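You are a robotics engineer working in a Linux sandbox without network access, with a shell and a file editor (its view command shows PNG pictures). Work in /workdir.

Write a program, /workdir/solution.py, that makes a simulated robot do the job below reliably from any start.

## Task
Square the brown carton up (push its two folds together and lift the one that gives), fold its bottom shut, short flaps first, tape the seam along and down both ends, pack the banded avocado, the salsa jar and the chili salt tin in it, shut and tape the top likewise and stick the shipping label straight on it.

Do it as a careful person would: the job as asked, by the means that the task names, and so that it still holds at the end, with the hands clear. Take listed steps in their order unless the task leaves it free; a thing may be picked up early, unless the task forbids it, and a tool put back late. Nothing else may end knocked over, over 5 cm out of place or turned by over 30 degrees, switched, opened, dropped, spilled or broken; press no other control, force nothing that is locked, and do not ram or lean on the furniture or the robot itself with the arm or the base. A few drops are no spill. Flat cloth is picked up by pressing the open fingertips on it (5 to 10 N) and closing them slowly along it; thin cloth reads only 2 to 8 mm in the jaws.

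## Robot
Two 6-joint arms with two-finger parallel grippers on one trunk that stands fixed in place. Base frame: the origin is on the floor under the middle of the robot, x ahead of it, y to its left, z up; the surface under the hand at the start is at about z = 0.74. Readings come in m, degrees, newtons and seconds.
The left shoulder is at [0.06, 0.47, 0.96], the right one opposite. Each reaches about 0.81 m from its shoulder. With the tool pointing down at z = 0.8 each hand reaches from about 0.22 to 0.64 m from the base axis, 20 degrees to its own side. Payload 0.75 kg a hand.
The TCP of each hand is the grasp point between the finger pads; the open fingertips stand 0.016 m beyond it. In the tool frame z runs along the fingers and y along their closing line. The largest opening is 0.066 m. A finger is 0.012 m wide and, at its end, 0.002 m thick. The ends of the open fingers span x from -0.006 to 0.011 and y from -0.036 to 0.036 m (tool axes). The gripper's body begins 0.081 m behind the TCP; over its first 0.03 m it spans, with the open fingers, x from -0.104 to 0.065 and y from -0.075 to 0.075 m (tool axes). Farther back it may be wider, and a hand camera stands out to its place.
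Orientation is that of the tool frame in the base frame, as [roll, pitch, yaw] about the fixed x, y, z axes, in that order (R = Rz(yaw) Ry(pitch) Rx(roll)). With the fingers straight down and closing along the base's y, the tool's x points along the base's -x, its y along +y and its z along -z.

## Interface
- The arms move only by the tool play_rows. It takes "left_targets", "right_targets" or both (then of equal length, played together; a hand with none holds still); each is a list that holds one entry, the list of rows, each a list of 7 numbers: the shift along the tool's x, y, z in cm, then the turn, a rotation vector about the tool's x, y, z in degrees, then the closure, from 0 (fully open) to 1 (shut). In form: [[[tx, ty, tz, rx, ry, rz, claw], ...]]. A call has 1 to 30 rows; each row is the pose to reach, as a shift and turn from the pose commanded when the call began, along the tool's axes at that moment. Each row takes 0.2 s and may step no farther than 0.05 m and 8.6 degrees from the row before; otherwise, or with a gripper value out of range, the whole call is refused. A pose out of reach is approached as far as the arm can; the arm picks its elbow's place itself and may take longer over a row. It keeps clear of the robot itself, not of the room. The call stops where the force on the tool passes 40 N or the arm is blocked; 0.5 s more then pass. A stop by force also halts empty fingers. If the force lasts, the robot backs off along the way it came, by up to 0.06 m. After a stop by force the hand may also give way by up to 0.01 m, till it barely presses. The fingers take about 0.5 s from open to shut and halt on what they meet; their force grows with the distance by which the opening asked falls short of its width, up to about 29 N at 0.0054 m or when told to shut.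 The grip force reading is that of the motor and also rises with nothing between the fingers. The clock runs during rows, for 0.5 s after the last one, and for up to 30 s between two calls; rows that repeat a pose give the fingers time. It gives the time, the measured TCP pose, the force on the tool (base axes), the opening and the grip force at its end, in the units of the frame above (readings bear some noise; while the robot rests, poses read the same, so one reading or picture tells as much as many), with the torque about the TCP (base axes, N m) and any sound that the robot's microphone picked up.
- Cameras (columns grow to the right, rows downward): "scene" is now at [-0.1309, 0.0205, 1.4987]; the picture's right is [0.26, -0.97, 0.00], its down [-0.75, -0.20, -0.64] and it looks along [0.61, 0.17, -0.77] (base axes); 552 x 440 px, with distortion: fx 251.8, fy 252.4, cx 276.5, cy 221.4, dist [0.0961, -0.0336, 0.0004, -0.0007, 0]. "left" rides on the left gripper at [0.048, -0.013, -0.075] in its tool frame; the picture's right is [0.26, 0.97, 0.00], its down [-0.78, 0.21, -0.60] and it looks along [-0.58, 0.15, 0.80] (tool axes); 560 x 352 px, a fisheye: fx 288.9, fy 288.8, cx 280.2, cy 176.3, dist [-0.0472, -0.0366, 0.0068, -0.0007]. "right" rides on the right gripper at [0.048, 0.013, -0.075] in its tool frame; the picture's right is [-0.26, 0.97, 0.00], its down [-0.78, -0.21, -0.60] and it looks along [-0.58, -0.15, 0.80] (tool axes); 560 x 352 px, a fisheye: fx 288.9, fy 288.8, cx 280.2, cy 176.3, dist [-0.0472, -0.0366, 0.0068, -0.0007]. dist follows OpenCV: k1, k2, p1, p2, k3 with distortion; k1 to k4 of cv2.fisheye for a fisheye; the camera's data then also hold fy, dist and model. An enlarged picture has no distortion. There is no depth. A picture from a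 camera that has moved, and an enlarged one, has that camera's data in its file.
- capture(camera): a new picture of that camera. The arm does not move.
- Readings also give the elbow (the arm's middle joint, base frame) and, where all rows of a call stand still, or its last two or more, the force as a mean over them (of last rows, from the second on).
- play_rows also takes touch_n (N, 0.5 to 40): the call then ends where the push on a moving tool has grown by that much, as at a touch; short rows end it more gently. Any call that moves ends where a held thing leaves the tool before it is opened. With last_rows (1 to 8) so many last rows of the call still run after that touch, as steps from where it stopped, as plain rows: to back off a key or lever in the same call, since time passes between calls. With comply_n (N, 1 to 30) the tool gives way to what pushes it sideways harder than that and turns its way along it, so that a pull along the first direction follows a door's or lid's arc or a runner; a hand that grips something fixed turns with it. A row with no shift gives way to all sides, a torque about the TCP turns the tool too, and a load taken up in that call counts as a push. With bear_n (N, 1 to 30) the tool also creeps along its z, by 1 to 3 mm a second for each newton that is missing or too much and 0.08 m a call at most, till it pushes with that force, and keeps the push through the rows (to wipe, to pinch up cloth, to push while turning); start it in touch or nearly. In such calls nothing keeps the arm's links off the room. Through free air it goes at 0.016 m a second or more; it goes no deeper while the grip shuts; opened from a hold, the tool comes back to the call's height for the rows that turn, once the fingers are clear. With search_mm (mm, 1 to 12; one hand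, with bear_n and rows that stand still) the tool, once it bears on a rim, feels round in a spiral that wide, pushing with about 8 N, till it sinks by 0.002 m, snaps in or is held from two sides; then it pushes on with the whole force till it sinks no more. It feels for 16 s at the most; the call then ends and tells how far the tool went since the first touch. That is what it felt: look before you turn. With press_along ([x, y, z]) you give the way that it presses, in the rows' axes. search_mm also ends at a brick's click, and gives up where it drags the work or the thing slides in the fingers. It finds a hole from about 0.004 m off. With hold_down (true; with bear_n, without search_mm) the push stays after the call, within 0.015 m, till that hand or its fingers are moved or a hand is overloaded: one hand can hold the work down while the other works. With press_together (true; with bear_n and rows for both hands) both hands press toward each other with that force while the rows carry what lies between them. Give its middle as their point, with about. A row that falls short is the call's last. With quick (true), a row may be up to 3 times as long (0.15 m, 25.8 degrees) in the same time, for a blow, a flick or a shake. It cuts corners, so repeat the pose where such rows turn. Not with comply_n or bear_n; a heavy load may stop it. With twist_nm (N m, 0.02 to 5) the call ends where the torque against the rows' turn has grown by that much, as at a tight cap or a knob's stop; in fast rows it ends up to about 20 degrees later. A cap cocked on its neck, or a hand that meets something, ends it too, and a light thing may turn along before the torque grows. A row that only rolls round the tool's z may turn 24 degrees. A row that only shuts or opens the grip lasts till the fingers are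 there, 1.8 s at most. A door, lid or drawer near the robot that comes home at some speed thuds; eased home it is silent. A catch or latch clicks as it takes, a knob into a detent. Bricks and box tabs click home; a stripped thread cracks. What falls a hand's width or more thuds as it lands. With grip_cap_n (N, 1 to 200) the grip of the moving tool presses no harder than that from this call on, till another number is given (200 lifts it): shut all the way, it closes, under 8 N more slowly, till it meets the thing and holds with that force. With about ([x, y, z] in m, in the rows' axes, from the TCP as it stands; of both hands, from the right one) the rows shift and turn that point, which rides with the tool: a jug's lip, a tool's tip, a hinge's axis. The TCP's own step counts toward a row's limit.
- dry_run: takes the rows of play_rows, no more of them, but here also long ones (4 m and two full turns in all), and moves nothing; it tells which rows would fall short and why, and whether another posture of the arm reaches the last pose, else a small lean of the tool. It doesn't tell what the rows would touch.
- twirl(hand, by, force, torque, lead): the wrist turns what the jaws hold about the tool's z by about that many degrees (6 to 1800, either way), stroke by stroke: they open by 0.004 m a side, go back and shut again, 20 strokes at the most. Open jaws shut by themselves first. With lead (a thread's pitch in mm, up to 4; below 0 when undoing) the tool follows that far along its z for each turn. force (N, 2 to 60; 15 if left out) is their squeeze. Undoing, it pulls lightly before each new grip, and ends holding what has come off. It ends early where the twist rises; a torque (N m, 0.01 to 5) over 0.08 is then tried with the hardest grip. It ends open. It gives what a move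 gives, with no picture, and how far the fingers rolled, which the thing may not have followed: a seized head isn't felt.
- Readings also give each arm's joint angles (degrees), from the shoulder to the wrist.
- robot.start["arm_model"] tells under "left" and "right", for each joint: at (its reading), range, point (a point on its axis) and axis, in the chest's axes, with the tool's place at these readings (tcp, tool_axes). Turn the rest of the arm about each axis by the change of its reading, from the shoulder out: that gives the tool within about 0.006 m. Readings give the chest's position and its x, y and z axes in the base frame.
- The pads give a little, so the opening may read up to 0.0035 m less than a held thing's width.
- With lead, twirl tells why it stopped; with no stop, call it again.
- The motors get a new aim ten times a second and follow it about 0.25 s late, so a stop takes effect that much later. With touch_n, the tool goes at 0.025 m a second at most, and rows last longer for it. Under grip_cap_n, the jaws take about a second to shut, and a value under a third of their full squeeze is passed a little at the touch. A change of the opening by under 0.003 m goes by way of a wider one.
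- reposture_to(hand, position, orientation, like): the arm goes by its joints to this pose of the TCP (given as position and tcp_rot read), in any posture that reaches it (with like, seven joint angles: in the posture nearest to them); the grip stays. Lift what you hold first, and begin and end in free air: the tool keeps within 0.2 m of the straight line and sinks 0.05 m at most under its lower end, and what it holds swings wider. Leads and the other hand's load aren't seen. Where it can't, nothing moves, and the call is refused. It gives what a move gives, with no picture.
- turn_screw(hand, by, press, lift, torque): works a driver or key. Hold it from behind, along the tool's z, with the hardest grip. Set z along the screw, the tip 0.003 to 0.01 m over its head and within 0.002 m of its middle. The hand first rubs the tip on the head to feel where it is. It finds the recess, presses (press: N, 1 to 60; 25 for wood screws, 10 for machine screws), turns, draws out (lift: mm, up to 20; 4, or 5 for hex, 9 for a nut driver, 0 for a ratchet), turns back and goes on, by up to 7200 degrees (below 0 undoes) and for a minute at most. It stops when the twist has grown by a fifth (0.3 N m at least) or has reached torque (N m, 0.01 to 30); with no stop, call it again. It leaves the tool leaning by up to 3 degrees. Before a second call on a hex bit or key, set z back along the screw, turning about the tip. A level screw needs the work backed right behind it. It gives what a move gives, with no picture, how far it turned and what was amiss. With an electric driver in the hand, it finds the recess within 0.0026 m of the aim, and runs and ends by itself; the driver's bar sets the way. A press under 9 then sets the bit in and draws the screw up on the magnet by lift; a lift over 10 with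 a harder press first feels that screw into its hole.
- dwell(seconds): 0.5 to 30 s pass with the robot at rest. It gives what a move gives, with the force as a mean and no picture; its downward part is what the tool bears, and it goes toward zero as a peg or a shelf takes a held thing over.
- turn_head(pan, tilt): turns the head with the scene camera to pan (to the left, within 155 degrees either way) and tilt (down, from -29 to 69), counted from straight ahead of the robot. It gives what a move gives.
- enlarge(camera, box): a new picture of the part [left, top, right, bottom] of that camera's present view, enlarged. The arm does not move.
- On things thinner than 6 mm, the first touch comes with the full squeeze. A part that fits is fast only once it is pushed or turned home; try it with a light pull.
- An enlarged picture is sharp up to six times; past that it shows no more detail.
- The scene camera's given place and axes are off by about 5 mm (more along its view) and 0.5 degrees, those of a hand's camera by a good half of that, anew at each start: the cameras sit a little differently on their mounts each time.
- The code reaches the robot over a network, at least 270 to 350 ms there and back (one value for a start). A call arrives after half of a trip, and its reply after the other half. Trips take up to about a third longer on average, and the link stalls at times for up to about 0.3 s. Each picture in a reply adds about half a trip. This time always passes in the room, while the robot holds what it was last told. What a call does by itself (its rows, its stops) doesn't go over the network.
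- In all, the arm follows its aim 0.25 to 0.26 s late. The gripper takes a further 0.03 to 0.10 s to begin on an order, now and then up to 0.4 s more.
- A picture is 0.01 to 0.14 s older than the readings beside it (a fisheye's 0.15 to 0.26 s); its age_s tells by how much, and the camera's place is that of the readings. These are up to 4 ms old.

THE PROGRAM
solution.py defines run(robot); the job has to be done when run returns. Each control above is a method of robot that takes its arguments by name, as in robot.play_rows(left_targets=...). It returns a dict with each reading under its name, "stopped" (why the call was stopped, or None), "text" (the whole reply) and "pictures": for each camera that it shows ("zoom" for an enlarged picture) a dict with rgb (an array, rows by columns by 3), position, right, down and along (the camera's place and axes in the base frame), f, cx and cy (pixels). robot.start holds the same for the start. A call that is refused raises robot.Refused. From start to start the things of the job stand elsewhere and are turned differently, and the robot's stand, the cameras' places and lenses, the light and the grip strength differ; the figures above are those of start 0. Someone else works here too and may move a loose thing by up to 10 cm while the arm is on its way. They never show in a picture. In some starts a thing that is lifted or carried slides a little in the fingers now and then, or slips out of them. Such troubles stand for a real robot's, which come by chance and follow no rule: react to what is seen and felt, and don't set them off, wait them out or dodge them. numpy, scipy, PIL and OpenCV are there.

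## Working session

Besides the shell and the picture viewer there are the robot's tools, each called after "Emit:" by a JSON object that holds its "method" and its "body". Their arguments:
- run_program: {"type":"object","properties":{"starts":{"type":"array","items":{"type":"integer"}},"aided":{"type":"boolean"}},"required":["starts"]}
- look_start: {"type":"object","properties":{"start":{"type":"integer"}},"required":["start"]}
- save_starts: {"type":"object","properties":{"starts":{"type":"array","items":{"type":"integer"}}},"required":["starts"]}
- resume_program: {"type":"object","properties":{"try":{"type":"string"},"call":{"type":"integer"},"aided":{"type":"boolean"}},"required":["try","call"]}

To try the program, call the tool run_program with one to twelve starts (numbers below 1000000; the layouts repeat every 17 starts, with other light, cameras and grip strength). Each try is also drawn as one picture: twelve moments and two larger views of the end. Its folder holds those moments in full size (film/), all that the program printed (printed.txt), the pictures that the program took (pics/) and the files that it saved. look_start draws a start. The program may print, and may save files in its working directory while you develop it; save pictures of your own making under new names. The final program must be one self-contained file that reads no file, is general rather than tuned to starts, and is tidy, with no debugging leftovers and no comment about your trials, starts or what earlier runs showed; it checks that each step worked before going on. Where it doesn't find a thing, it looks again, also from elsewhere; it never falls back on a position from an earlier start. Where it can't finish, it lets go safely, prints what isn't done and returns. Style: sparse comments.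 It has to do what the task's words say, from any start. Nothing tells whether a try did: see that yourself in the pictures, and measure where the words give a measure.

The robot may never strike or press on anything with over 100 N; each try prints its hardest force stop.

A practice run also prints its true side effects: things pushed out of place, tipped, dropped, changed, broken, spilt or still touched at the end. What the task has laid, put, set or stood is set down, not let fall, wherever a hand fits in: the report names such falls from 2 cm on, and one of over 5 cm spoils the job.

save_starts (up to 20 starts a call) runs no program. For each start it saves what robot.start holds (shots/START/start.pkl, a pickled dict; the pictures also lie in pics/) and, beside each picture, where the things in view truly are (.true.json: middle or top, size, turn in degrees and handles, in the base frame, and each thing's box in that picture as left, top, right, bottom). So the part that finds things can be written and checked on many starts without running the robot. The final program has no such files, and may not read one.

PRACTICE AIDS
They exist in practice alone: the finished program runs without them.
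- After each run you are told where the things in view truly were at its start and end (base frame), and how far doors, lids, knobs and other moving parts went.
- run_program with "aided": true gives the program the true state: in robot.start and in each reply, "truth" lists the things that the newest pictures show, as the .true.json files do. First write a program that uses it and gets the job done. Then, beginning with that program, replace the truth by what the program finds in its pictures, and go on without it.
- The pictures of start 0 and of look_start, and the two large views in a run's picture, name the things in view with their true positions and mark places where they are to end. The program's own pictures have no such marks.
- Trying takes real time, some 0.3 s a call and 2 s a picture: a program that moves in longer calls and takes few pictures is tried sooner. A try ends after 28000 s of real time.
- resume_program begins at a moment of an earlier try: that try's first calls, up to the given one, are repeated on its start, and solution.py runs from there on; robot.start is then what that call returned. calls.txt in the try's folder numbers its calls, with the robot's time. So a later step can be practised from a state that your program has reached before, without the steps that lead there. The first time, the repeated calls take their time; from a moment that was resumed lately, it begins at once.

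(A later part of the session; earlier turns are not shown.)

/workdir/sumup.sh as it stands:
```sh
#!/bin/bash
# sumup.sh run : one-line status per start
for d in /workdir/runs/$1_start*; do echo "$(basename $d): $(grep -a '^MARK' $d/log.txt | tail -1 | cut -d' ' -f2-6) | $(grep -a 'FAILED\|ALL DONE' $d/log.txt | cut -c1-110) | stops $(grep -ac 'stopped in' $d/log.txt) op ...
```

Emit:
{"method": "run_program", "body": {"starts": [91,92,93,94,95,96,97,98,99,100,101,102], "aided": true}}

```text
start 91: the program ran to its end; ended at 1337 s after 570 calls; force stops 0; side effects: none; picture: runs/084_start91/film.png
truly, at the start (base frame, m): brown carton middle [0.39, -0.112, 0.742], turned -107.0 degrees; banded avocado middle [0.333, 0.13, 0.772], turned -97.0 degrees; brown carton inside top [0.347, -0.099, 0.813], turned -107.0 degrees; salsa jar middle [0.408, 0.174, 0.778], turned -97.0 degrees; chili salt tin middle [0.398, 0.085, 0.761], turned -97.0 degrees; shipping label middle [0.537, 0.163, 0.815], turned -115.0 degrees; brown carton left wall middle [0.399, -0.083, 0.748], turned to 2.0 degrees (shut 90.0, open 0.0); brown carton back wall middle [0.348, -0.246, 0.751], turned to 178.0 degrees (shut 90.0, open 0.0); goods tray middle [0.369, 0.133, 0.746], turned -97.0 degrees; brown carton front top flap middle [0.472, -0.138, 0.742], turned to 0.0 degrees (shut 90.0, open 0.0); brown carton left top flap middle [0.477, -0.108, 0.748], turned to 0.0 degrees (shut 90.0, open 0.0); brown carton back top flap middle [0.43, -0.271, 0.751], turned to 0.0 degrees (shut 90.0, open 0.0); brown carton left bottom flap middle [0.32, -0.059, 0.748], turned to 0.0 degrees (shut 90.0, open 0.0); brown carton front bottom flap middle [0.307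, -0.086, 0.742], turned to 0.0 degrees (shut 90.0, open 0.0); brown carton back bottom flap middle [0.266, -0.22, 0.751], turned to 0.0 degrees (shut 90.0, open 0.0); label feeder middle [0.56, 0.152, 0.777], turned -115.0 degrees
truly, at the end (base frame, m): brown carton middle [0.426, -0.106, 0.792], turned -36.0 degrees; banded avocado middle [0.371, -0.187, 0.771], turned -112.0 degrees; brown carton inside top [0.384, -0.164, 0.748], turned -36.0 degrees; salsa jar middle [0.437, -0.151, 0.78], turned -108.0 degrees; chili salt tin middle [0.375, -0.116, 0.763], turned -162.0 degrees; shipping label middle [0.408, -0.15, 0.845], turned -126.0 degrees; red tape gun middle [0.453, -0.457, 0.769], turned 15.0 degrees; brown carton back top flap middle [0.365, -0.195, 0.843], turned to 89.8 degrees (shut 90.0, open 0.0); brown carton back wall middle [0.344, -0.224, 0.792], turned to 90.9 degrees (shut 90.0, open 0.0); brown carton right top flap middle [0.439, -0.204, 0.839], turned to 90.0 degrees (shut 90.0, open 0.0); brown carton right wall middle [0.468, -0.224, 0.792], turned to 89.1 degrees (shut 90.0, open 0.0); brown carton left top flap middle [0.331, -0.126, 0.839], turned to 90.0 degrees (shut 90.0, open 0.0); brown carton front top flap middle [0.405, -0.135, 0.843], turned to 90.3 degrees (shut 90.0, open 0.0); linen caddy middle [0.537, 0.62, 0.764], turned -90.0 degrees; brown carton back bottom flap middle [0.365, -0.195, 0.742], turned to 90.0 degrees (shut 90.0, open 0.0)
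truly, parts that move: brown carton left wall turns from 90 (shut) to 0 (open) degrees: 2 at the start, 2 to 132.4 on the way, 89.1 at the end; brown carton back wall turns from 90 (shut) to 0 (open) degrees: 178 at the start, 47.6 to 178 on the way, 90.9 at the end; brown carton front top flap turns from 90 (shut) to 0 (open) degrees: 0 at the start, -16.4 to 90.4 on the way, 90.3 at the end; brown carton left top flap turns from 90 (shut) to 0 (open) degrees: 0 at the start, 0 to 118.7 on the way, 90 at the end; brown carton back top flap turns from 90 (shut) to 0 (open) degrees: 0 at the start, -1.2 to 90.3 on the way, 89.8 at the end; brown carton left bottom flap turns from 90 (shut) to 0 (open) degrees: 0 at the start, 0 to 119 on the way, 89.7 at the end; brown carton front bottom flap turns from 90 (shut) to 0 (open) degrees: 0 at the start, -5.3 to 90.3 on the way, 90 at the end; brown carton back bottom flap turns from 90 (shut) to 0 (open) degrees: 0 at the start, -16.4 to 90.3 on the way, 90 at the end

start 92: the program ran to its end; ended at 778 s after 338 calls; force stops 0; side effects: none; picture: runs/084_start92/film.png
truly, at the start (base frame, m): banded avocado middle [0.385, 0.098, 0.772], turned 105.0 degrees; brown carton inside top [0.443, -0.178, 0.813], turned -89.0 degrees; salsa jar middle [0.331, 0.03, 0.778], turned 105.0 degrees; chili salt tin middle [0.308, 0.117, 0.761], turned 105.0 degrees; shipping label middle [0.552, 0.011, 0.815], turned -75.0 degrees; brown carton left bottom flap middle [0.405, -0.148, 0.748], turned to 0.0 degrees (shut 90.0, open 0.0); brown carton front bottom flap middle [0.401, -0.178, 0.742], turned to 0.0 degrees (shut 90.0, open 0.0); brown carton back bottom flap middle [0.403, -0.318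, 0.751], turned to 0.0 degrees (shut 90.0, open 0.0); brown carton left wall middle [0.487, -0.147, 0.748], turned to 2.0 degrees (shut 90.0, open 0.0); brown carton back wall middle [0.489, -0.317, 0.751], turned to 178.0 degrees (shut 90.0, open 0.0); goods tray middle [0.352, 0.082, 0.746], turned 105.0 degrees; brown carton left top flap middle [0.57, -0.146, 0.748], turned to 0.0 degrees (shut 90.0, open 0.0); brown carton front top flap middle [0.574, -0.176, 0.742], turned to 0.0 degrees (shut 90.0, open 0.0); brown carton back top flap middle [0.575, -0.316, 0.751], turned to 0.0 degrees (shut 90.0, open 0.0); label feeder middle [0.577, 0.018, 0.777], turned -75.0 degrees; red tape gun middle [0.427, -0.574, 0.769], turned 16.0 degrees
truly, at the end (base frame, m): brown carton middle [0.428, -0.216, 0.792], turned -31.0 degrees; banded avocado middle [0.312, -0.074, 0.767], turned 104.0 degrees; brown carton inside top [0.391, -0.277, 0.748], turned -31.0 degrees; salsa jar middle [0.331, 0.03, 0.778], turned 105.0 degrees; chili salt tin middle [0.38, -0.224, 0.763], turned 170.0 degrees; shipping label middle [0.552, 0.011, 0.815], turned -75.0 degrees; brown carton back top flap middle [0.356, -0.339, 0.879], turned to 1.0 degrees (shut 90.0, open 0.0); brown carton right top flap middle [0.474, -0.327, 0.874], turned to 8.7 degrees (shut 90.0, open 0.0); brown carton left top flap middle [0.304, -0.225, 0.875], turned to -0.0 degrees (shut 90.0, open 0.0); brown carton back wall middle [0.355, -0.339, 0.792], turned to 90.9 degrees (shut 90.0, open 0.0); brown carton front top flap middle [0.429, -0.215, 0.879], turned to -1.9 degrees (shut 90.0, open 0.0); red tape gun middle [0.434, -0.574, 0.769], turned 16.0 degrees; brown carton right wall middle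 [0.479, -0.33, 0.792], turned to 89.1 degrees (shut 90.0, open 0.0); brown carton left wall middle [0.304, -0.225, 0.792], turned to 89.1 degrees (shut 90.0, open 0.0); brown carton back bottom flap middle [0.374, -0.309, 0.742], turned to 90.0 degrees (shut 90.0, open 0.0); brown carton right bottom flap middle [0.448, -0.312, 0.745], turned to 89.8 degrees (shut 90.0, open 0.0)
truly, parts that move: brown carton left bottom flap turns from 90 (shut) to 0 (open) degrees: 0 at the start, 0 to 117.9 on the way, 89.8 at the end; brown carton front bottom flap turns from 90 (shut) to 0 (open) degrees: 0 at the start, -2.7 to 90.3 on the way, 90.1 at the end; brown carton back bottom flap turns from 90 (shut) to 0 (open) degrees: 0 at the start, -16.3 to 90.3 on the way, 90 at the end; brown carton left wall turns from 90 (shut) to 0 (open) degrees: 2 at the start, 2 to 131 on the way, 89.1 at the end; brown carton back wall turns from 90 (shut) to 0 (open) degrees: 178 at the start, 49 to 178 on the way, 90.9 at the end; brown carton left top flap turns from 90 (shut) to 0 (open) degrees: 0 at the start, 0 to 0 on the way, -0 at the end; brown carton front top flap turns from 90 (shut) to 0 (open) degrees: 0 at the start, -15.8 to 7 on the way, -1.9 at the end; brown carton back top flap turns from 90 (shut) to 0 (open) degrees: 0 at the start, -2.3 to 12 on the way, 1 at the end

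start 93: the program ran to its end; ended at 1372 s after 608 calls; force stops 0; side effects: none; picture: runs/084_start93/film.png
truly, at the start (base frame, m): banded avocado middle [0.367, 0.048, 0.772], turned -15.0 degrees; brown carton inside top [0.397, -0.145, 0.813], turned -91.0 degrees; salsa jar middle [0.335, 0.129, 0.778], turned -15.0 degrees; chili salt tin middle [0.422, 0.105, 0.761], turned -15.0 degrees; shipping label middle [0.56, 0.082, 0.815], turned -93.0 degrees; brown carton back bottom flap middle [0.354, -0.284, 0.751], turned to 0.0 degrees (shut 90.0, open 0.0); brown carton front bottom flap middle [0.355, -0.144, 0.742], turned to 0.0 degrees (shut 90.0, open 0.0); brown carton left bottom flap middle [0.359, -0.114, 0.748], turned to 0.0 degrees (shut 90.0, open 0.0); brown carton back wall middle [0.44, -0.285, 0.751], turned to 178.0 degrees (shut 90.0, open 0.0); brown carton left wall middle [0.442, -0.115, 0.748], turned to 2.0 degrees (shut 90.0, open 0.0); brown carton back top flap middle [0.526, -0.286, 0.751], turned to 0.0 degrees (shut 90.0, open 0.0); brown carton front top flap middle [0.528, -0.146, 0.742], turned to 0.0 degrees (shut 90.0, open 0.0); brown carton left top flap middle [0.524, -0.116, 0.748], turned to 0.0 degrees (shut 90.0, open 0.0); goods tray middle [0.37, 0.084, 0.746], turned -15.0 degrees; red tape gun middle [0.465, -0.489, 0.769], turned 8.0 degrees; label feeder middle [0.586, 0.08, 0.777], turned -93.0 degrees
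truly, at the end (base frame, m): brown carton middle [0.425, -0.111, 0.792], turned -36.0 degrees; banded avocado middle [0.369, -0.193, 0.771], turned -109.0 degrees; brown carton inside top [0.383, -0.169, 0.748], turned -36.0 degrees; salsa jar middle [0.434, -0.159, 0.78], turned -46.0 degrees; chili salt tin middle [0.373, -0.122, 0.763], turned -16.0 degrees; shipping label middle [0.402, -0.157, 0.845], turned -125.0 degrees; brown carton back top flap middle [0.363, -0.199, 0.843], turned to 89.9 degrees (shut 90.0, open 0.0); red tape gun middle [0.473, -0.487, 0.769], turned 7.0 degrees; brown carton back wall middle [0.342, -0.228, 0.792], turned to 90.7 degrees (shut 90.0, open 0.0); brown carton right top flap middle [0.437, -0.209, 0.839], turned to 90.0 degrees (shut 90.0, open 0.0); brown carton right wall middle [0.466, -0.23, 0.792], turned to 89.3 degrees (shut 90.0, open 0.0); linen caddy middle [0.537, 0.57, 0.764], turned -90.0 degrees; brown carton left top flap middle [0.33, -0.131, 0.839], turned to 90.0 degrees (shut 90.0, open 0.0); brown carton front top flap middle [0.404, -0.14, 0.843], turned to 90.3 degrees (shut 90.0, open 0.0); brown carton back bottom flap middle [0.363, -0.199, 0.742], turned to 90.0 degrees (shut 90.0, open 0.0)
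truly, parts that move: brown carton back bottom flap turns from 90 (shut) to 0 (open) degrees: 0 at the start, -15.2 to 90.3 on the way, 90 at the end; brown carton front bottom flap turns from 90 (shut) to 0 (open) degrees: 0 at the start, -1.4 to 90.3 on the way, 90 at the end; brown carton left bottom flap turns from 90 (shut) to 0 (open) degrees: 0 at the start, 0 to 119.5 on the way, 89.7 at the end; brown carton back wall turns from 90 (shut) to 0 (open) degrees: 178 at the start, 48.6 to 178 on the way, 90.7 at the end; brown carton left wall turns from 90 (shut) to 0 (open) degrees: 2 at the start, 2 to 131.4 on the way, 89.3 at the end; brown carton back top flap turns from 90 (shut) to 0 (open) degrees: 0 at the start, -0.9 to 90.3 on the way, 89.9 at the end; brown carton front top flap turns from 90 (shut) to 0 (open) degrees: 0 at the start, -16 to 90.4 on the way, 90.3 at the end; brown carton left top flap turns from 90 (shut) to 0 (open) degrees: 0 at the start, 0 to 120.5 on the way, 90 at the end

start 94: the program ran to its end; ended at 1365 s after 581 calls; force stops 0; side effects: gk avocado broken; gk avocado was dropped, not set down; banded avocado was let fall 15 cm into its place; picture: runs/084_start94/film.png
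truly, at the start (base frame, m): brown carton middle [0.381, -0.194, 0.742], turned -82.0 degrees; banded avocado middle [0.297, 0.101, 0.772], turned -113.0 degrees; brown carton inside top [0.337, -0.2, 0.813], turned -82.0 degrees; salsa jar middle [0.382, 0.121, 0.778], turned -113.0 degrees; chili salt tin middle [0.347, 0.038, 0.761], turned -113.0 degrees; shipping label middle [0.504, 0.033, 0.815], turned -90.0 degrees; brown carton back top flap middle [0.486, -0.32, 0.751], turned to 0.0 degrees (shut 90.0, open 0.0); brown carton back wall middle [0.401, -0.332, 0.751], turned to 178.0 degrees (shut 90.0, open 0.0); red tape gun middle [0.421, -0.494, 0.769], turned 4.0 degrees; goods tray middle [0.333, 0.093, 0.746], turned -113.0 degrees; brown carton back bottom flap middle [0.315, -0.345, 0.751], turned to 0.0 degrees (shut 90.0, open 0.0); label feeder middle [0.53, 0.033, 0.777], turned -90.0 degrees; brown carton front top flap middle [0.466, -0.181, 0.742], turned to 0.0 degrees (shut 90.0, open 0.0); brown carton left top flap middle [0.458, -0.152, 0.748], turned to 0.0 degrees (shut 90.0, open 0.0); brown carton left wall middle [0.376, -0.164, 0.748], turned to 2.0 degrees (shut 90.0, open 0.0); brown carton front bottom flap middle [0.295, -0.206, 0.742], turned to 0.0 degrees (shut 90.0, open 0.0)
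truly, at the end (base frame, m): brown carton middle [0.419, -0.086, 0.792], turned -36.0 degrees; banded avocado middle [0.407, -0.124, 0.768], turned 166.0 degrees; brown carton inside top [0.377, -0.144, 0.748], turned -36.0 degrees; salsa jar middle [0.349, -0.149, 0.769], turned 56.0 degrees; chili salt tin middle [0.359, -0.084, 0.763], turned -119.0 degrees; shipping label middle [0.394, -0.127, 0.845], turned -126.0 degrees; red tape gun middle [0.429, -0.49, 0.769], turned 4.0 degrees; brown carton back top flap middle [0.356, -0.174, 0.843], turned to 89.9 degrees (shut 90.0, open 0.0); brown carton back wall middle [0.335, -0.202, 0.792], turned to 90.6 degrees (shut 90.0, open 0.0); brown carton right top flap middle [0.431, -0.183, 0.839], turned to 90.0 degrees (shut 90.0, open 0.0); linen caddy middle [0.487, 0.62, 0.764], turned -90.0 degrees; brown carton right wall middle [0.459, -0.204, 0.792], turned to 89.4 degrees (shut 90.0, open 0.0); brown carton left top flap middle [0.324, -0.105, 0.839], turned to 90.0 degrees (shut 90.0, open 0.0); brown carton front top flap middle [0.398, -0.115, 0.843], turned to 90.3 degrees (shut 90.0, open 0.0)
truly, parts that move: brown carton back top flap turns from 90 (shut) to 0 (open) degrees: 0 at the start, -3.2 to 90.3 on the way, 89.9 at the end; brown carton back wall turns from 90 (shut) to 0 (open) degrees: 178 at the start, 47.8 to 178 on the way, 90.6 at the end; brown carton back bottom flap turns from 90 (shut) to 0 (open) degrees: 0 at the start, -10.1 to 90.3 on the way, 89.9 at the end; brown carton front top flap turns from 90 (shut) to 0 (open) degrees: 0 at the start, -13.5 to 90.3 on the way, 90.3 at the end; brown carton left top flap turns from 90 (shut) to 0 (open) degrees: 0 at the start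, 0 to 108 on the way, 90 at the end; brown carton left wall turns from 90 (shut) to 0 (open) degrees: 2 at the start, 2 to 132.2 on the way, 89.4 at the end; brown carton front bottom flap turns from 90 (shut) to 0 (open) degrees: 0 at the start, -1.5 to 90.3 on the way, 90 at the end; brown carton left bottom flap turns from 90 (shut) to 0 (open) degrees: 0 at the start, 0 to 112.7 on the way, 89.7 at the end

start 95: the program ran to its end; ended at 1328 s after 565 calls; force stops 4, the hardest at 55 N; side effects: none; picture: runs/084_start95/film.png
truly, at the start (base frame, m): brown carton middle [0.379, -0.23, 0.742], turned -97.0 degrees; banded avocado middle [0.312, 0.104, 0.772], turned -101.0 degrees; brown carton inside top [0.334, -0.224, 0.813], turned -97.0 degrees; salsa jar middle [0.391, 0.142, 0.778], turned -101.0 degrees; chili salt tin middle [0.374, 0.053, 0.761], turned -101.0 degrees; shipping label middle [0.53, 0.0, 0.815], turned -71.0 degrees; goods tray middle [0.349, 0.104, 0.746], turned -101.0 degrees; brown carton back wall middle [0.361, -0.369, 0.751], turned to 178.0 degrees (shut 90.0, open 0.0); brown carton back top flap middle [0.446, -0.38, 0.751], turned to 0.0 degrees (shut 90.0, open 0.0); brown carton left wall middle [0.382, -0.2, 0.748], turned to 2.0 degrees (shut 90.0, open 0.0); label feeder middle [0.555, 0.009, 0.777], turned -71.0 degrees; brown carton front top flap middle [0.464, -0.241, 0.742], turned to 0.0 degrees (shut 90.0, open 0.0); brown carton left top flap middle [0.464, -0.211, 0.748], turned to 0.0 degrees (shut 90.0, open 0.0); brown carton back bottom flap middle [0.275, -0.358, 0.751], turned to 0.0 degrees (shut 90.0, open 0.0); brown carton left bottom flap middle [0.301, -0.19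, 0.748], turned to 0.0 degrees (shut 90.0, open 0.0); brown carton front bottom flap middle [0.293, -0.219, 0.742], turned to 0.0 degrees (shut 90.0, open 0.0)
truly, at the end (base frame, m): brown carton middle [0.444, -0.137, 0.792], turned -39.0 degrees; banded avocado middle [0.386, -0.209, 0.771], turned 72.0 degrees; brown carton inside top [0.4, -0.193, 0.748], turned -39.0 degrees; salsa jar middle [0.446, -0.189, 0.78], turned -113.0 degrees; chili salt tin middle [0.398, -0.142, 0.763], turned -125.0 degrees; shipping label middle [0.402, -0.154, 0.845], turned -127.0 degrees; brown carton back top flap middle [0.379, -0.223, 0.843], turned to 89.7 degrees (shut 90.0, open 0.0); brown carton back wall middle [0.356, -0.251, 0.792], turned to 90.9 degrees (shut 90.0, open 0.0); red tape gun middle [0.43, -0.596, 0.769], turned 23.0 degrees; brown carton right top flap middle [0.452, -0.236, 0.839], turned to 90.0 degrees (shut 90.0, open 0.0); linen caddy middle [0.487, 0.52, 0.764], turned -90.0 degrees; brown carton left top flap middle [0.349, -0.152, 0.839], turned to 90.0 degrees (shut 90.0, open 0.0); brown carton right wall middle [0.48, -0.258, 0.792], turned to 89.1 degrees (shut 90.0, open 0.0); brown carton front top flap middle [0.422, -0.165, 0.843], turned to 90.3 degrees (shut 90.0, open 0.0); caddy knob middle [0.345, 0.737, 0.761], turned -90.0 degrees; brown carton back bottom flap middle [0.379, -0.223, 0.742], turned to 90.0 degrees (shut 90.0, open 0.0)
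truly, parts that move: brown carton back wall turns from 90 (shut) to 0 (open) degrees: 178 at the start, 49.1 to 178 on the way, 90.9 at the end; brown carton back top flap turns from 90 (shut) to 0 (open) degrees: 0 at the start, -0.6 to 90.3 on the way, 89.7 at the end; brown carton left wall turns from 90 (shut) to 0 (open) degrees: 2 at the start, 2 to 130.9 on the way, 89.1 at the end; brown carton front top flap turns from 90 (shut) to 0 (open) degrees: 0 at the start, -12.3 to 90.3 on the way, 90.3 at the end; brown carton left top flap turns from 90 (shut) to 0 (open) degrees: 0 at the start, 0 to 111.2 on the way, 90 at the end; brown carton back bottom flap turns from 90 (shut) to 0 (open) degrees: 0 at the start, -12.9 to 90.3 on the way, 90 at the end; brown carton left bottom flap turns from 90 (shut) to 0 (open) degrees: 0 at the start, 0 to 118.4 on the way, 89.7 at the end; brown carton front bottom flap turns from 90 (shut) to 0 (open) degrees: 0 at the start, -1.5 to 90.3 on the way, 90 at the end

start 96: the program ran to its end; ended at 1462 s after 609 calls; force stops 3, the hardest at 44 N; side effects: none; picture: runs/084_start96/film.png
truly, at the start (base frame, m): brown carton middle [0.363, -0.066, 0.742], turned -108.0 degrees; banded avocado middle [0.284, 0.246, 0.772], turned -88.0 degrees; brown carton inside top [0.321, -0.052, 0.813], turned -108.0 degrees; salsa jar middle [0.351, 0.301, 0.778], turned -88.0 degrees; chili salt tin middle [0.355, 0.211, 0.761], turned -88.0 degrees; shipping label middle [0.526, 0.154, 0.815], turned -79.0 degrees; brown carton left wall middle [0.372, -0.037, 0.748], turned to 2.0 degrees (shut 90.0, open 0.0); brown carton left bottom flap middle [0.294, -0.012, 0.748], turned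 to 0.0 degrees (shut 90.0, open 0.0); brown carton front bottom flap middle [0.281, -0.04, 0.742], turned to 0.0 degrees (shut 90.0, open 0.0); brown carton back wall middle [0.321, -0.199, 0.751], turned to 178.0 degrees (shut 90.0, open 0.0); brown carton left top flap middle [0.451, -0.062, 0.748], turned to 0.0 degrees (shut 90.0, open 0.0); brown carton front top flap middle [0.446, -0.092, 0.742], turned to 0.0 degrees (shut 90.0, open 0.0); brown carton back bottom flap middle [0.239, -0.173, 0.751], turned to 0.0 degrees (shut 90.0, open 0.0); brown carton back top flap middle [0.403, -0.225, 0.751], turned to 0.0 degrees (shut 90.0, open 0.0); label feeder middle [0.551, 0.159, 0.777], turned -79.0 degrees; goods tray middle [0.319, 0.255, 0.746], turned -88.0 degrees
truly, at the end (base frame, m): brown carton middle [0.431, -0.108, 0.792], turned -36.0 degrees; banded avocado middle [0.376, -0.196, 0.771], turned -85.0 degrees; salsa jar middle [0.421, -0.159, 0.779], turned -76.0 degrees; chili salt tin middle [0.377, -0.119, 0.763], turned -68.0 degrees; shipping label middle [0.415, -0.154, 0.845], turned -126.0 degrees; red tape gun middle [0.407, -0.398, 0.769], turned 25.0 degrees; brown carton back top flap middle [0.368, -0.196, 0.843], turned to 89.8 degrees (shut 90.0, open 0.0); brown carton back wall middle [0.347, -0.225, 0.792], turned to 90.6 degrees (shut 90.0, open 0.0); brown carton right top flap middle [0.442, -0.206, 0.839], turned to 90.0 degrees (shut 90.0, open 0.0); goods tray middle [0.319, 0.255, 0.746], turned -88.0 degrees; brown carton right wall middle [0.471, -0.227, 0.792], turned to 89.4 degrees (shut 90.0, open 0.0); brown carton left top flap middle [0.335, -0.127, 0.839], turned to 90.0 degrees (shut 90.0, open 0.0); brown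 carton front top flap middle [0.409, -0.137, 0.843], turned to 90.3 degrees (shut 90.0, open 0.0); linen caddy middle [0.487, 0.67, 0.764], turned -90.0 degrees; brown carton back bottom flap middle [0.368, -0.196, 0.742], turned to 90.0 degrees (shut 90.0, open 0.0)
truly, parts that move: brown carton left wall turns from 90 (shut) to 0 (open) degrees: 2 at the start, 2 to 135 on the way, 89.4 at the end; brown carton left bottom flap turns from 90 (shut) to 0 (open) degrees: 0 at the start, 0 to 123.3 on the way, 89.7 at the end; brown carton front bottom flap turns from 90 (shut) to 0 (open) degrees: 0 at the start, -1.9 to 90.4 on the way, 90 at the end; brown carton back wall turns from 90 (shut) to 0 (open) degrees: 178 at the start, 45 to 178 on the way, 90.6 at the end; brown carton left top flap turns from 90 (shut) to 0 (open) degrees: 0 at the start, 0 to 122.3 on the way, 90 at the end; brown carton front top flap turns from 90 (shut) to 0 (open) degrees: 0 at the start, -13.3 to 90.4 on the way, 90.3 at the end; brown carton back bottom flap turns from 90 (shut) to 0 (open) degrees: 0 at the start, -11.1 to 90.4 on the way, 90 at the end; brown carton back top flap turns from 90 (shut) to 0 (open) degrees: 0 at the start, -5.4 to 90.4 on the way, 89.8 at the end

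start 97: the program ran to its end; ended at 1411 s after 607 calls; force stops 20, the hardest at 46 N; side effects: none; picture: runs/084_start97/film.png
truly, at the start (base frame, m): banded avocado middle [0.349, 0.041, 0.772], turned 0.0 degrees; brown carton inside top [0.362, -0.115, 0.813], turned -90.0 degrees; salsa jar middle [0.297, 0.111, 0.778], turned 0.0 degrees; chili salt tin middle [0.387, 0.111, 0.761], turned 0.0 degrees; shipping label middle [0.543, 0.103, 0.815], turned -118.0 degrees; goods tray middle [0.342, 0.077, 0.746], turned 0.0 degrees; brown carton left bottom flap middle [0.325, -0.085, 0.748], turned to 0.0 degrees (shut 90.0, open 0.0); brown carton front bottom flap middle [0.321, -0.115, 0.742], turned to 0.0 degrees (shut 90.0, open 0.0); brown carton back bottom flap middle [0.321, -0.255, 0.751], turned to 0.0 degrees (shut 90.0, open 0.0); brown carton left wall middle [0.407, -0.085, 0.748], turned to 2.0 degrees (shut 90.0, open 0.0); brown carton back wall middle [0.407, -0.255, 0.751], turned to 178.0 degrees (shut 90.0, open 0.0); brown carton left top flap middle [0.489, -0.085, 0.748], turned to 0.0 degrees (shut 90.0, open 0.0); brown carton front top flap middle [0.493, -0.115, 0.742], turned to 0.0 degrees (shut 90.0, open 0.0); brown carton back top flap middle [0.493, -0.255, 0.751], turned to 0.0 degrees (shut 90.0, open 0.0); label feeder middle [0.566, 0.091, 0.777], turned -118.0 degrees
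truly, at the end (base frame, m): brown carton middle [0.42, -0.107, 0.792], turned -36.0 degrees; banded avocado middle [0.368, -0.192, 0.771], turned -98.0 degrees; brown carton inside top [0.378, -0.166, 0.748], turned -36.0 degrees; salsa jar middle [0.426, -0.162, 0.78], turned -14.0 degrees; chili salt tin middle [0.372, -0.114, 0.763], turned 3.0 degrees; shipping label middle [0.543, 0.103, 0.815], turned -118.0 degrees; brown carton back top flap middle [0.353, -0.205, 0.869], turned to 44.5 degrees (shut 90.0, open 0.0); brown carton back wall middle [0.338, -0.225, 0.793], turned to 90.8 degrees (shut 90.0, open 0.0); brown carton right top flap middle [0.433, -0.205, 0.841], turned to 86.8 degrees (shut 90.0, open 0.0); red tape gun middle [0.415, -0.687, 0.769], turned 23.0 degrees; brown carton right wall middle [0.462, -0.226, 0.792], turned to 89.2 degrees (shut 90.0, open 0.0); brown carton front top flap middle [0.405, -0.128, 0.868], turned to 46.4 degrees (shut 90.0, open 0.0); brown carton left top flap middle [0.325, -0.128, 0.841], turned to 87.0 degrees (shut 90.0, open 0.0); linen caddy middle [0.537, 0.62, 0.764], turned -90.0 degrees; brown carton back bottom flap middle [0.359, -0.196, 0.742], turned to 89.9 degrees (shut 90.0, open 0.0)
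truly, parts that move: brown carton left bottom flap turns from 90 (shut) to 0 (open) degrees: 0 at the start, 0 to 116.1 on the way, 89.7 at the end; brown carton front bottom flap turns from 90 (shut) to 0 (open) degrees: 0 at the start, -1.6 to 90.3 on the way, 89.9 at the end; brown carton back bottom flap turns from 90 (shut) to 0 (open) degrees: 0 at the start, -16.3 to 90.3 on the way, 89.9 at the end; brown carton left wall turns from 90 (shut) to 0 (open) degrees: 2 at the start, 2 to 129.8 on the way, 89.2 at the end; brown carton back wall turns from 90 (shut) to 0 (open) degrees: 178 at the start, 50.2 to 178 on the way, 90.8 at the end; brown carton left top flap turns from 90 (shut) to 0 (open) degrees: 0 at the start, 0 to 111.2 on the way, 87 at the end; brown carton front top flap turns from 90 (shut) to 0 (open) degrees: 0 at the start, -16.1 to 87.4 on the way, 46.4 at the end; brown carton back top flap turns from 90 (shut) to 0 (open) degrees: 0 at the start, -1.4 to 78.1 on the way, 44.5 at the end

start 98: the program ran to its end; ended at 1487 s after 645 calls; force stops 0; side effects: none; picture: runs/084_start98/film.png
truly, at the start (base frame, m): brown carton middle [0.504, -0.156, 0.742], turned -67.0 degrees; banded avocado middle [0.39, 0.096, 0.772], turned -83.0 degrees; brown carton inside top [0.463, -0.173, 0.813], turned -67.0 degrees; salsa jar middle [0.453, 0.157, 0.778], turned -83.0 degrees; chili salt tin middle [0.464, 0.068, 0.761], turned -83.0 degrees; shipping label middle [0.588, 0.119, 0.815], turned -114.0 degrees; goods tray middle [0.425, 0.108, 0.746], turned -83.0 degrees; brown carton left bottom flap middle [0.416, -0.161, 0.748], turned to 0.0 degrees (shut 90.0, open 0.0); brown carton front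 bottom flap middle [0.425, -0.19, 0.742], turned to 0.0 degrees (shut 90.0, open 0.0); label feeder middle [0.611, 0.109, 0.777], turned -114.0 degrees; brown carton left wall middle [0.492, -0.128, 0.748], turned to 2.0 degrees (shut 90.0, open 0.0); brown carton back bottom flap middle [0.48, -0.319, 0.751], turned to 0.0 degrees (shut 90.0, open 0.0); brown carton left top flap middle [0.568, -0.096, 0.748], turned to 0.0 degrees (shut 90.0, open 0.0); brown carton back wall middle [0.559, -0.285, 0.751], turned to 178.0 degrees (shut 90.0, open 0.0); brown carton front top flap middle [0.584, -0.122, 0.742], turned to 0.0 degrees (shut 90.0, open 0.0)
truly, at the end (base frame, m): brown carton middle [0.428, -0.106, 0.792], turned -37.0 degrees; banded avocado middle [0.37, -0.177, 0.771], turned 66.0 degrees; brown carton inside top [0.384, -0.163, 0.748], turned -37.0 degrees; salsa jar middle [0.425, -0.145, 0.779], turned -94.0 degrees; chili salt tin middle [0.375, -0.113, 0.763], turned 15.0 degrees; shipping label middle [0.407, -0.149, 0.846], turned -126.0 degrees; brown carton back top flap middle [0.363, -0.193, 0.843], turned to 89.8 degrees (shut 90.0, open 0.0); brown carton back wall middle [0.342, -0.221, 0.792], turned to 90.5 degrees (shut 90.0, open 0.0); brown carton right top flap middle [0.438, -0.203, 0.839], turned to 90.0 degrees (shut 90.0, open 0.0); red tape gun middle [0.53, -0.505, 0.769], turned 6.0 degrees; brown carton right wall middle [0.466, -0.225, 0.792], turned to 89.5 degrees (shut 90.0, open 0.0); brown carton left top flap middle [0.332, -0.124, 0.839], turned to 90.0 degrees (shut 90.0, open 0.0); brown carton front top flap middle [0.406, -0.134, 0.843], turned to 90.3 degrees (shut 90.0, open 0.0); brown carton back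 bottom flap middle [0.363, -0.193, 0.742], turned to 90.0 degrees (shut 90.0, open 0.0); linen caddy middle [0.587, 0.57, 0.764], turned -90.0 degrees
truly, parts that move: brown carton left bottom flap turns from 90 (shut) to 0 (open) degrees: 0 at the start, 0 to 119 on the way, 89.7 at the end; brown carton front bottom flap turns from 90 (shut) to 0 (open) degrees: 0 at the start, -1.5 to 90.3 on the way, 90 at the end; brown carton left wall turns from 90 (shut) to 0 (open) degrees: 2 at the start, 2 to 132.4 on the way, 89.5 at the end; brown carton back bottom flap turns from 90 (shut) to 0 (open) degrees: 0 at the start, -13.1 to 90.3 on the way, 90 at the end; brown carton left top flap turns from 90 (shut) to 0 (open) degrees: 0 at the start, 0 to 120 on the way, 90 at the end; brown carton back wall turns from 90 (shut) to 0 (open) degrees: 178 at the start, 47.6 to 178 on the way, 90.5 at the end; brown carton front top flap turns from 90 (shut) to 0 (open) degrees: 0 at the start, -15.6 to 90.4 on the way, 90.3 at the end; brown carton back top flap turns from 90 (shut) to 0 (open) degrees: 0 at the start, -6.1 to 90.3 on the way, 89.8 at the end

start 99: the program ran to its end; ended at 1235 s after 553 calls; force stops 0; side effects: none; picture: runs/084_start99/film.png
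truly, at the start (base frame, m): banded avocado middle [0.347, 0.306, 0.772], turned -95.0 degrees; brown carton inside top [0.434, -0.096, 0.813], turned 51.0 degrees; salsa jar middle [0.421, 0.352, 0.778], turned -95.0 degrees; chili salt tin middle [0.413, 0.262, 0.761], turned -95.0 degrees; shipping label middle [0.561, 0.207, 0.815], turned -98.0 degrees; brown carton left wall middle [0.38, -0.091, 0.748], turned to 2.0 degrees (shut 90.0, open 0.0); brown carton left top flap middle [0.316, -0.04, 0.748], turned to 0.0 degrees (shut 90.0, open 0.0); brown carton front top flap middle [0.331, -0.014, 0.742], turned to 0.0 degrees (shut 90.0, open 0.0); goods tray middle [0.383, 0.31, 0.746], turned -95.0 degrees; brown carton left bottom flap middle [0.444, -0.143, 0.748], turned to 0.0 degrees (shut 90.0, open 0.0); brown carton front bottom flap middle [0.466, -0.122, 0.742], turned to 0.0 degrees (shut 90.0, open 0.0); label feeder middle [0.587, 0.203, 0.777], turned -98.0 degrees; brown carton back top flap middle [0.419, 0.095, 0.751], turned to 0.0 degrees (shut 90.0, open 0.0); brown carton back wall middle [0.486, 0.041, 0.751], turned to 178.0 degrees (shut 90.0, open 0.0); brown carton back bottom flap middle [0.554, -0.013, 0.751], turned to 0.0 degrees (shut 90.0, open 0.0); red tape gun middle [0.443, -0.361, 0.769], turned 18.0 degrees
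truly, at the end (base frame, m): brown carton middle [0.314, -0.154, 0.861], turned -58.0 degrees; banded avocado middle [0.347, 0.306, 0.772], turned -95.0 degrees; brown carton inside top [0.375, -0.116, 0.906], turned -58.0 degrees; salsa jar middle [0.421, 0.352, 0.778], turned -95.0 degrees; chili salt tin middle [0.413, 0.262, 0.761], turned -95.0 degrees; shipping label middle [0.561, 0.207, 0.815], turned -98.0 degrees; brown carton right bottom flap middle [0.41, -0.173, 0.908], turned to 90.0 degrees (shut 90.0, open 0.0); brown carton right wall middle [0.429, -0.203, 0.861], turned to 89.4 degrees (shut 90.0, open 0.0); red tape gun middle [0.447, -0.572, 0.769], turned 4.0 degrees; brown carton front bottom flap middle [0.344, -0.135, 0.912], turned to 90.1 degrees (shut 90.0, open 0.0); goods tray middle [0.383, 0.31, 0.746], turned -95.0 degrees; brown carton back bottom flap middle [0.406, -0.098, 0.912], turned to 90.3 degrees (shut 90.0, open 0.0); brown carton right top flap middle [0.428, -0.202, 0.779], turned to 1.4 degrees (shut 90.0, open 0.0); brown carton front top flap middle [0.313, -0.154, 0.775], turned to -1.2 degrees (shut 90.0, open 0.0); brown carton left bottom flap middle [0.34, -0.061, 0.908], turned to 90.0 degrees (shut 90.0, open 0.0)
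truly, parts that move: brown carton left wall turns from 90 (shut) to 0 (open) degrees: 2 at the start, 2 to 132.3 on the way, 89.4 at the end; brown carton left top flap turns from 90 (shut) to 0 (open) degrees: 0 at the start, 0 to 0.5 on the way, 0.3 at the end; brown carton front top flap turns from 90 (shut) to 0 (open) degrees: 0 at the start, -1.3 to 7.8 on the way, -1.2 at the end; brown carton left bottom flap turns from 90 (shut) to 0 (open) degrees: 0 at the start, 0 to 118 on the way, 90 at the end; brown carton front bottom flap turns from 90 (shut) to 0 (open) degrees: 0 at the start, -4.2 to 90.3 on the way, 90.1 at the end; brown carton back top flap turns from 90 (shut) to 0 (open) degrees: 0 at the start, -3.3 to 3.4 on the way, -1.2 at the end; brown carton back wall turns from 90 (shut) to 0 (open) degrees: 178 at the start, 47.7 to 178 on the way, 90.6 at the end; brown carton back bottom flap turns from 90 (shut) to 0 (open) degrees: 0 at the start, -11.7 to 90.3 on the way, 90.3 at the end

start 100: the program ran to its end; ended at 1367 s after 582 calls; force stops 0; side effects: none; picture: runs/084_start100/film.png
truly, at the start (base frame, m): brown carton middle [0.384, -0.201, 0.742], turned -79.0 degrees; banded avocado middle [0.302, 0.099, 0.772], turned -99.0 degrees; brown carton inside top [0.34, -0.21, 0.813], turned -79.0 degrees; salsa jar middle [0.379, 0.14, 0.778], turned -99.0 degrees; chili salt tin middle [0.366, 0.051, 0.761], turned -99.0 degrees; shipping label middle [0.497, 0.01, 0.815], turned -85.0 degrees; goods tray middle [0.339, 0.101, 0.746], turned -99.0 degrees; brown carton left wall middle [0.378, -0.172, 0.748], turned to 2.0 degrees (shut 90.0, open 0.0); brown carton left bottom flap middle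 [0.297, -0.188, 0.748], turned to 0.0 degrees (shut 90.0, open 0.0); brown carton front bottom flap middle [0.299, -0.218, 0.742], turned to 0.0 degrees (shut 90.0, open 0.0); label feeder middle [0.523, 0.012, 0.777], turned -85.0 degrees; brown carton left top flap middle [0.459, -0.155, 0.748], turned to 0.0 degrees (shut 90.0, open 0.0); brown carton back wall middle [0.412, -0.338, 0.751], turned to 178.0 degrees (shut 90.0, open 0.0); brown carton back bottom flap middle [0.327, -0.355, 0.751], turned to 0.0 degrees (shut 90.0, open 0.0); brown carton front top flap middle [0.469, -0.184, 0.742], turned to 0.0 degrees (shut 90.0, open 0.0); brown carton back top flap middle [0.496, -0.321, 0.751], turned to 0.0 degrees (shut 90.0, open 0.0)
truly, at the end (base frame, m): brown carton middle [0.436, -0.119, 0.792], turned -39.0 degrees; banded avocado middle [0.374, -0.189, 0.771], turned 64.0 degrees; brown carton inside top [0.39, -0.174, 0.748], turned -39.0 degrees; salsa jar middle [0.44, -0.17, 0.78], turned -112.0 degrees; chili salt tin middle [0.386, -0.124, 0.763], turned -123.0 degrees; shipping label middle [0.414, -0.163, 0.845], turned -129.0 degrees; red tape gun middle [0.43, -0.515, 0.769], turned 23.0 degrees; brown carton back top flap middle [0.368, -0.203, 0.843], turned to 89.9 degrees (shut 90.0, open 0.0); brown carton back wall middle [0.346, -0.231, 0.792], turned to 90.9 degrees (shut 90.0, open 0.0); brown carton right top flap middle [0.441, -0.217, 0.839], turned to 90.0 degrees (shut 90.0, open 0.0); linen caddy middle [0.487, 0.57, 0.764], turned -90.0 degrees; brown carton right wall middle [0.469, -0.24, 0.792], turned to 89.1 degrees (shut 90.0, open 0.0); brown carton left top flap middle [0.34, -0.132, 0.839], turned to 90.0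 degrees (shut 90.0, open 0.0); brown carton front top flap middle [0.413, -0.146, 0.843], turned to 90.3 degrees (shut 90.0, open 0.0); brown carton back bottom flap middle [0.368, -0.203, 0.742], turned to 90.0 degrees (shut 90.0, open 0.0); caddy knob middle [0.345, 0.787, 0.761], turned -90.0 degrees
truly, parts that move: brown carton left wall turns from 90 (shut) to 0 (open) degrees: 2 at the start, 2 to 131.2 on the way, 89.1 at the end; brown carton left bottom flap turns from 90 (shut) to 0 (open) degrees: 0 at the start, 0 to 123 on the way, 89.7 at the end; brown carton front bottom flap turns from 90 (shut) to 0 (open) degrees: 0 at the start, -1.5 to 90.3 on the way, 90 at the end; brown carton left top flap turns from 90 (shut) to 0 (open) degrees: 0 at the start, 0 to 122.7 on the way, 90 at the end; brown carton back wall turns from 90 (shut) to 0 (open) degrees: 178 at the start, 48.8 to 178 on the way, 90.9 at the end; brown carton back bottom flap turns from 90 (shut) to 0 (open) degrees: 0 at the start, -10.7 to 90.3 on the way, 90 at the end; brown carton front top flap turns from 90 (shut) to 0 (open) degrees: 0 at the start, -14.6 to 90.4 on the way, 90.3 at the end; brown carton back top flap turns from 90 (shut) to 0 (open) degrees: 0 at the start, -6.5 to 90.3 on the way, 89.9 at the end

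start 101: the program ran to its end; ended at 1561 s after 650 calls; force stops 1, the hardest at 40 N; side effects: none; picture: runs/084_start101/film.png
truly, at the start (base frame, m): brown carton middle [0.373, -0.205, 0.742], turned -100.0 degrees; banded avocado middle [0.467, 0.186, 0.772], turned 179.0 degrees; brown carton inside top [0.329, -0.197, 0.813], turned -100.0 degrees; salsa jar middle [0.517, 0.115, 0.778], turned 179.0 degrees; chili salt tin middle [0.427, 0.117, 0.761], turned 179.0 degrees; shipping label middle [0.536, -0.019, 0.815], turned -117.0 degrees; brown carton left wall middle [0.378, -0.175, 0.748], turned to 2.0 degrees (shut 90.0, open 0.0); brown carton left bottom flap middle [0.296, -0.161, 0.748], turned to 0.0 degrees (shut 90.0, open 0.0); brown carton left top flap middle [0.459, -0.189, 0.748], turned to 0.0 degrees (shut 90.0, open 0.0); brown carton front bottom flap middle [0.287, -0.19, 0.742], turned to 0.0 degrees (shut 90.0, open 0.0); brown carton front top flap middle [0.458, -0.219, 0.742], turned to 0.0 degrees (shut 90.0, open 0.0); brown carton back wall middle [0.349, -0.342, 0.751], turned to 178.0 degrees (shut 90.0, open 0.0); brown carton back bottom flap middle [0.264, -0.328, 0.751], turned to 0.0 degrees (shut 90.0, open 0.0); brown carton back top flap middle [0.434, -0.357, 0.751], turned to 0.0 degrees (shut 90.0, open 0.0); label feeder middle [0.559, -0.03, 0.777], turned -117.0 degrees; goods tray middle [0.473, 0.15, 0.746], turned 179.0 degrees
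truly, at the end (base frame, m): brown carton middle [0.422, -0.119, 0.792], turned -36.0 degrees; banded avocado middle [0.367, -0.201, 0.771], turned -104.0 degrees; brown carton inside top [0.38, -0.177, 0.748], turned -36.0 degrees; salsa jar middle [0.418, -0.165, 0.779], turned 170.0 degrees; chili salt tin middle [0.371, -0.126, 0.763], turned 170.0 degrees; shipping label middle [0.403, -0.164, 0.845], turned -124.0 degrees; brown carton back top flap middle [0.36, -0.208, 0.843], turned to 89.9 degrees (shut 90.0, open 0.0); red tape gun middle [0.432, -0.594, 0.769], turned 13.0 degrees; brown carton back wall middle [0.339, -0.237, 0.792], turned to 91.0 degrees (shut 90.0, open 0.0); brown carton right top flap middle [0.434, -0.218, 0.839], turned to 90.0 degrees (shut 90.0, open 0.0); brown carton right wall middle [0.463, -0.238, 0.792], turned to 89.0 degrees (shut 90.0, open 0.0); linen caddy middle [0.537, 0.52, 0.764], turned -90.0 degrees; brown carton left top flap middle [0.328, -0.139, 0.839], turned to 90.0 degrees (shut 90.0, open 0.0); brown carton front top flap middle [0.401, -0.148, 0.843], turned to 90.4 degrees (shut 90.0, open 0.0); caddy knob middle [0.395, 0.737, 0.761], turned -90.0 degrees; brown carton back bottom flap middle [0.36, -0.208, 0.742], turned to 90.0 degrees (shut 90.0, open 0.0)
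truly, parts that move: brown carton left wall turns from 90 (shut) to 0 (open) degrees: 2 at the start, 2 to 130.4 on the way, 89 at the end; brown carton left bottom flap turns from 90 (shut) to 0 (open) degrees: 0 at the start, 0 to 119.5 on the way, 89.7 at the end; brown carton left top flap turns from 90 (shut) to 0 (open) degrees: 0 at the start, 0 to 122.8 on the way, 90 at the end; brown carton front bottom flap turns from 90 (shut) to 0 (open) degrees: 0 at the start, -1.5 to 90.3 on the way, 90 at the end; brown carton front top flap turns from 90 (shut) to 0 (open) degrees: 0 at the start, -11.2 to 90.4 on the way, 90.4 at the end; brown carton back wall turns from 90 (shut) to 0 (open) degrees: 178 at the start, 49.6 to 178 on the way, 91 at the end; brown carton back bottom flap turns from 90 (shut) to 0 (open) degrees: 0 at the start, -11.2 to 90.3 on the way, 90 at the end; brown carton back top flap turns from 90 (shut) to 0 (open) degrees: 0 at the start, -7.5 to 90.3 on the way, 89.9 at the end

start 102: the program ran to its end; ended at 1406 s after 579 calls; force stops 0; side effects: none; picture: runs/084_start102/film.png
truly, at the start (base frame, m): brown carton middle [0.363, -0.065, 0.742], turned -89.0 degrees; banded avocado middle [0.316, 0.183, 0.772], turned -86.0 degrees; brown carton inside top [0.318, -0.066, 0.813], turned -89.0 degrees; salsa jar middle [0.383, 0.24, 0.778], turned -86.0 degrees; chili salt tin middle [0.388, 0.15, 0.761], turned -86.0 degrees; shipping label middle [0.534, 0.18, 0.815], turned -113.0 degrees; brown carton back wall middle [0.366, -0.205, 0.751], turned to 178.0 degrees (shut 90.0, open 0.0); brown carton back top flap middle [0.452, -0.203, 0.751], turned to 0.0 degrees (shut 90.0, open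 0.0); brown carton front top flap middle [0.449, -0.063, 0.742], turned to 0.0 degrees (shut 90.0, open 0.0); brown carton left wall middle [0.362, -0.035, 0.748], turned to 2.0 degrees (shut 90.0, open 0.0); brown carton left top flap middle [0.444, -0.033, 0.748], turned to 0.0 degrees (shut 90.0, open 0.0); brown carton back bottom flap middle [0.279, -0.207, 0.751], turned to 0.0 degrees (shut 90.0, open 0.0); brown carton front bottom flap middle [0.276, -0.067, 0.742], turned to 0.0 degrees (shut 90.0, open 0.0); brown carton left bottom flap middle [0.279, -0.037, 0.748], turned to 0.0 degrees (shut 90.0, open 0.0); goods tray middle [0.352, 0.193, 0.746], turned -86.0 degrees; label feeder middle [0.558, 0.17, 0.777], turned -113.0 degrees
truly, at the end (base frame, m): brown carton middle [0.425, -0.102, 0.792], turned -31.0 degrees; banded avocado middle [0.375, -0.182, 0.771], turned 67.0 degrees; brown carton inside top [0.388, -0.164, 0.748], turned -31.0 degrees; salsa jar middle [0.426, -0.148, 0.779], turned -52.0 degrees; chili salt tin middle [0.379, -0.107, 0.763], turned -11.0 degrees; shipping label middle [0.408, -0.149, 0.845], turned -121.0 degrees; brown carton back top flap middle [0.371, -0.196, 0.843], turned to 89.8 degrees (shut 90.0, open 0.0); red tape gun middle [0.477, -0.442, 0.769], turned -10.0 degrees; brown carton back wall middle [0.353, -0.227, 0.792], turned to 90.8 degrees (shut 90.0, open 0.0); brown carton right top flap middle [0.445, -0.199, 0.839], turned to 90.0 degrees (shut 90.0, open 0.0); brown carton left top flap middle [0.332, -0.13, 0.839], turned to 90.0 degrees (shut 90.0, open 0.0); brown carton right wall middle [0.476, -0.217, 0.792], turned to 89.2 degrees (shut 90.0, open 0.0); brown carton front top flap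 middle [0.406, -0.133, 0.843], turned to 90.3 degrees (shut 90.0, open 0.0); goods tray middle [0.351, 0.193, 0.746], turned -86.0 degrees; brown carton back bottom flap middle [0.371, -0.196, 0.742], turned to 90.0 degrees (shut 90.0, open 0.0)
truly, parts that move: brown carton back wall turns from 90 (shut) to 0 (open) degrees: 178 at the start, 46.6 to 178 on the way, 90.8 at the end; brown carton back top flap turns from 90 (shut) to 0 (open) degrees: 0 at the start, -1.4 to 90.3 on the way, 89.8 at the end; brown carton front top flap turns from 90 (shut) to 0 (open) degrees: 0 at the start, -12.9 to 90.4 on the way, 90.3 at the end; brown carton left wall turns from 90 (shut) to 0 (open) degrees: 2 at the start, 2 to 133.4 on the way, 89.2 at the end; brown carton left top flap turns from 90 (shut) to 0 (open) degrees: 0 at the start, 0 to 119.9 on the way, 90 at the end; brown carton back bottom flap turns from 90 (shut) to 0 (open) degrees: 0 at the start, -13.1 to 90.3 on the way, 90 at the end; brown carton front bottom flap turns from 90 (shut) to 0 (open) degrees: 0 at the start, -4.3 to 90.3 on the way, 90 at the end; brown carton left bottom flap turns from 90 (shut) to 0 (open) degrees: 0 at the start, 0 to 120.3 on the way, 89.7 at the end
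```

```bash
cd /workdir && ./sumup.sh 084
```

```text
084_start100: stick_label call 582 t 1364 | ALL DONE | stops 0 open T short 4 long 4 slide 1 tape TT shows TT
084_start101: stick_label call 650 t 1558 | ALL DONE | stops 1 open T short 4 long 4 slide 1 tape TTT shows FTT
084_start102: stick_label call 579 t 1404 | ALL DONE | stops 0 open T short 4 long 4 slide 0 tape TT shows TT
084_start91: stick_label call 570 t 1334 | ALL DONE | stops 0 open T short 4 long 4 slide 1 tape TT shows TT
084_start92: turn_over call 291 t 679 | FAILED pack_goods Failed('there is no way to bring the avocado to the carton')  | stops 0 open T short 2 long 2 slide 0 tape T shows T
084_start93: stick_label call 608 t 1370 | ALL DONE | stops 0 open T short 4 long 4 slide 1 tape TT shows TT
084_start94: stick_label call 581 t 1363 | ALL DONE | stops 1 open T short 4 long 4 slide 1 tape TT shows TT
084_start95: stick_label call 565 t 1326 | ALL DONE | stops 5 open T short 4 long 4 slide 1 tape TT shows TT
084_start96: stick_label call 609 t 1459 | ALL DONE | stops 3 open T short 4 long 4 slide 1 tape TT shows TT
084_start97: fold_top call 514 t 1198 | FAILED tape_top Failed('the tape gun could not be picked up')  | stops 21 open T short 4 long 4 slide 1 tape T shows T
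084_start98: stick_label call 645 t 1484 | ALL DONE | stops 0 open T short 4 long 4 slide 1 tape TT shows TT
084_start99: tape_bottom call 493 t 1085 | FAILED turn_over Failed('the left hand cannot work at [ 0.42 -0.09  0.94]')  | stops 1 open TFT short 2 long 3 slide 0 tape T shows T
```

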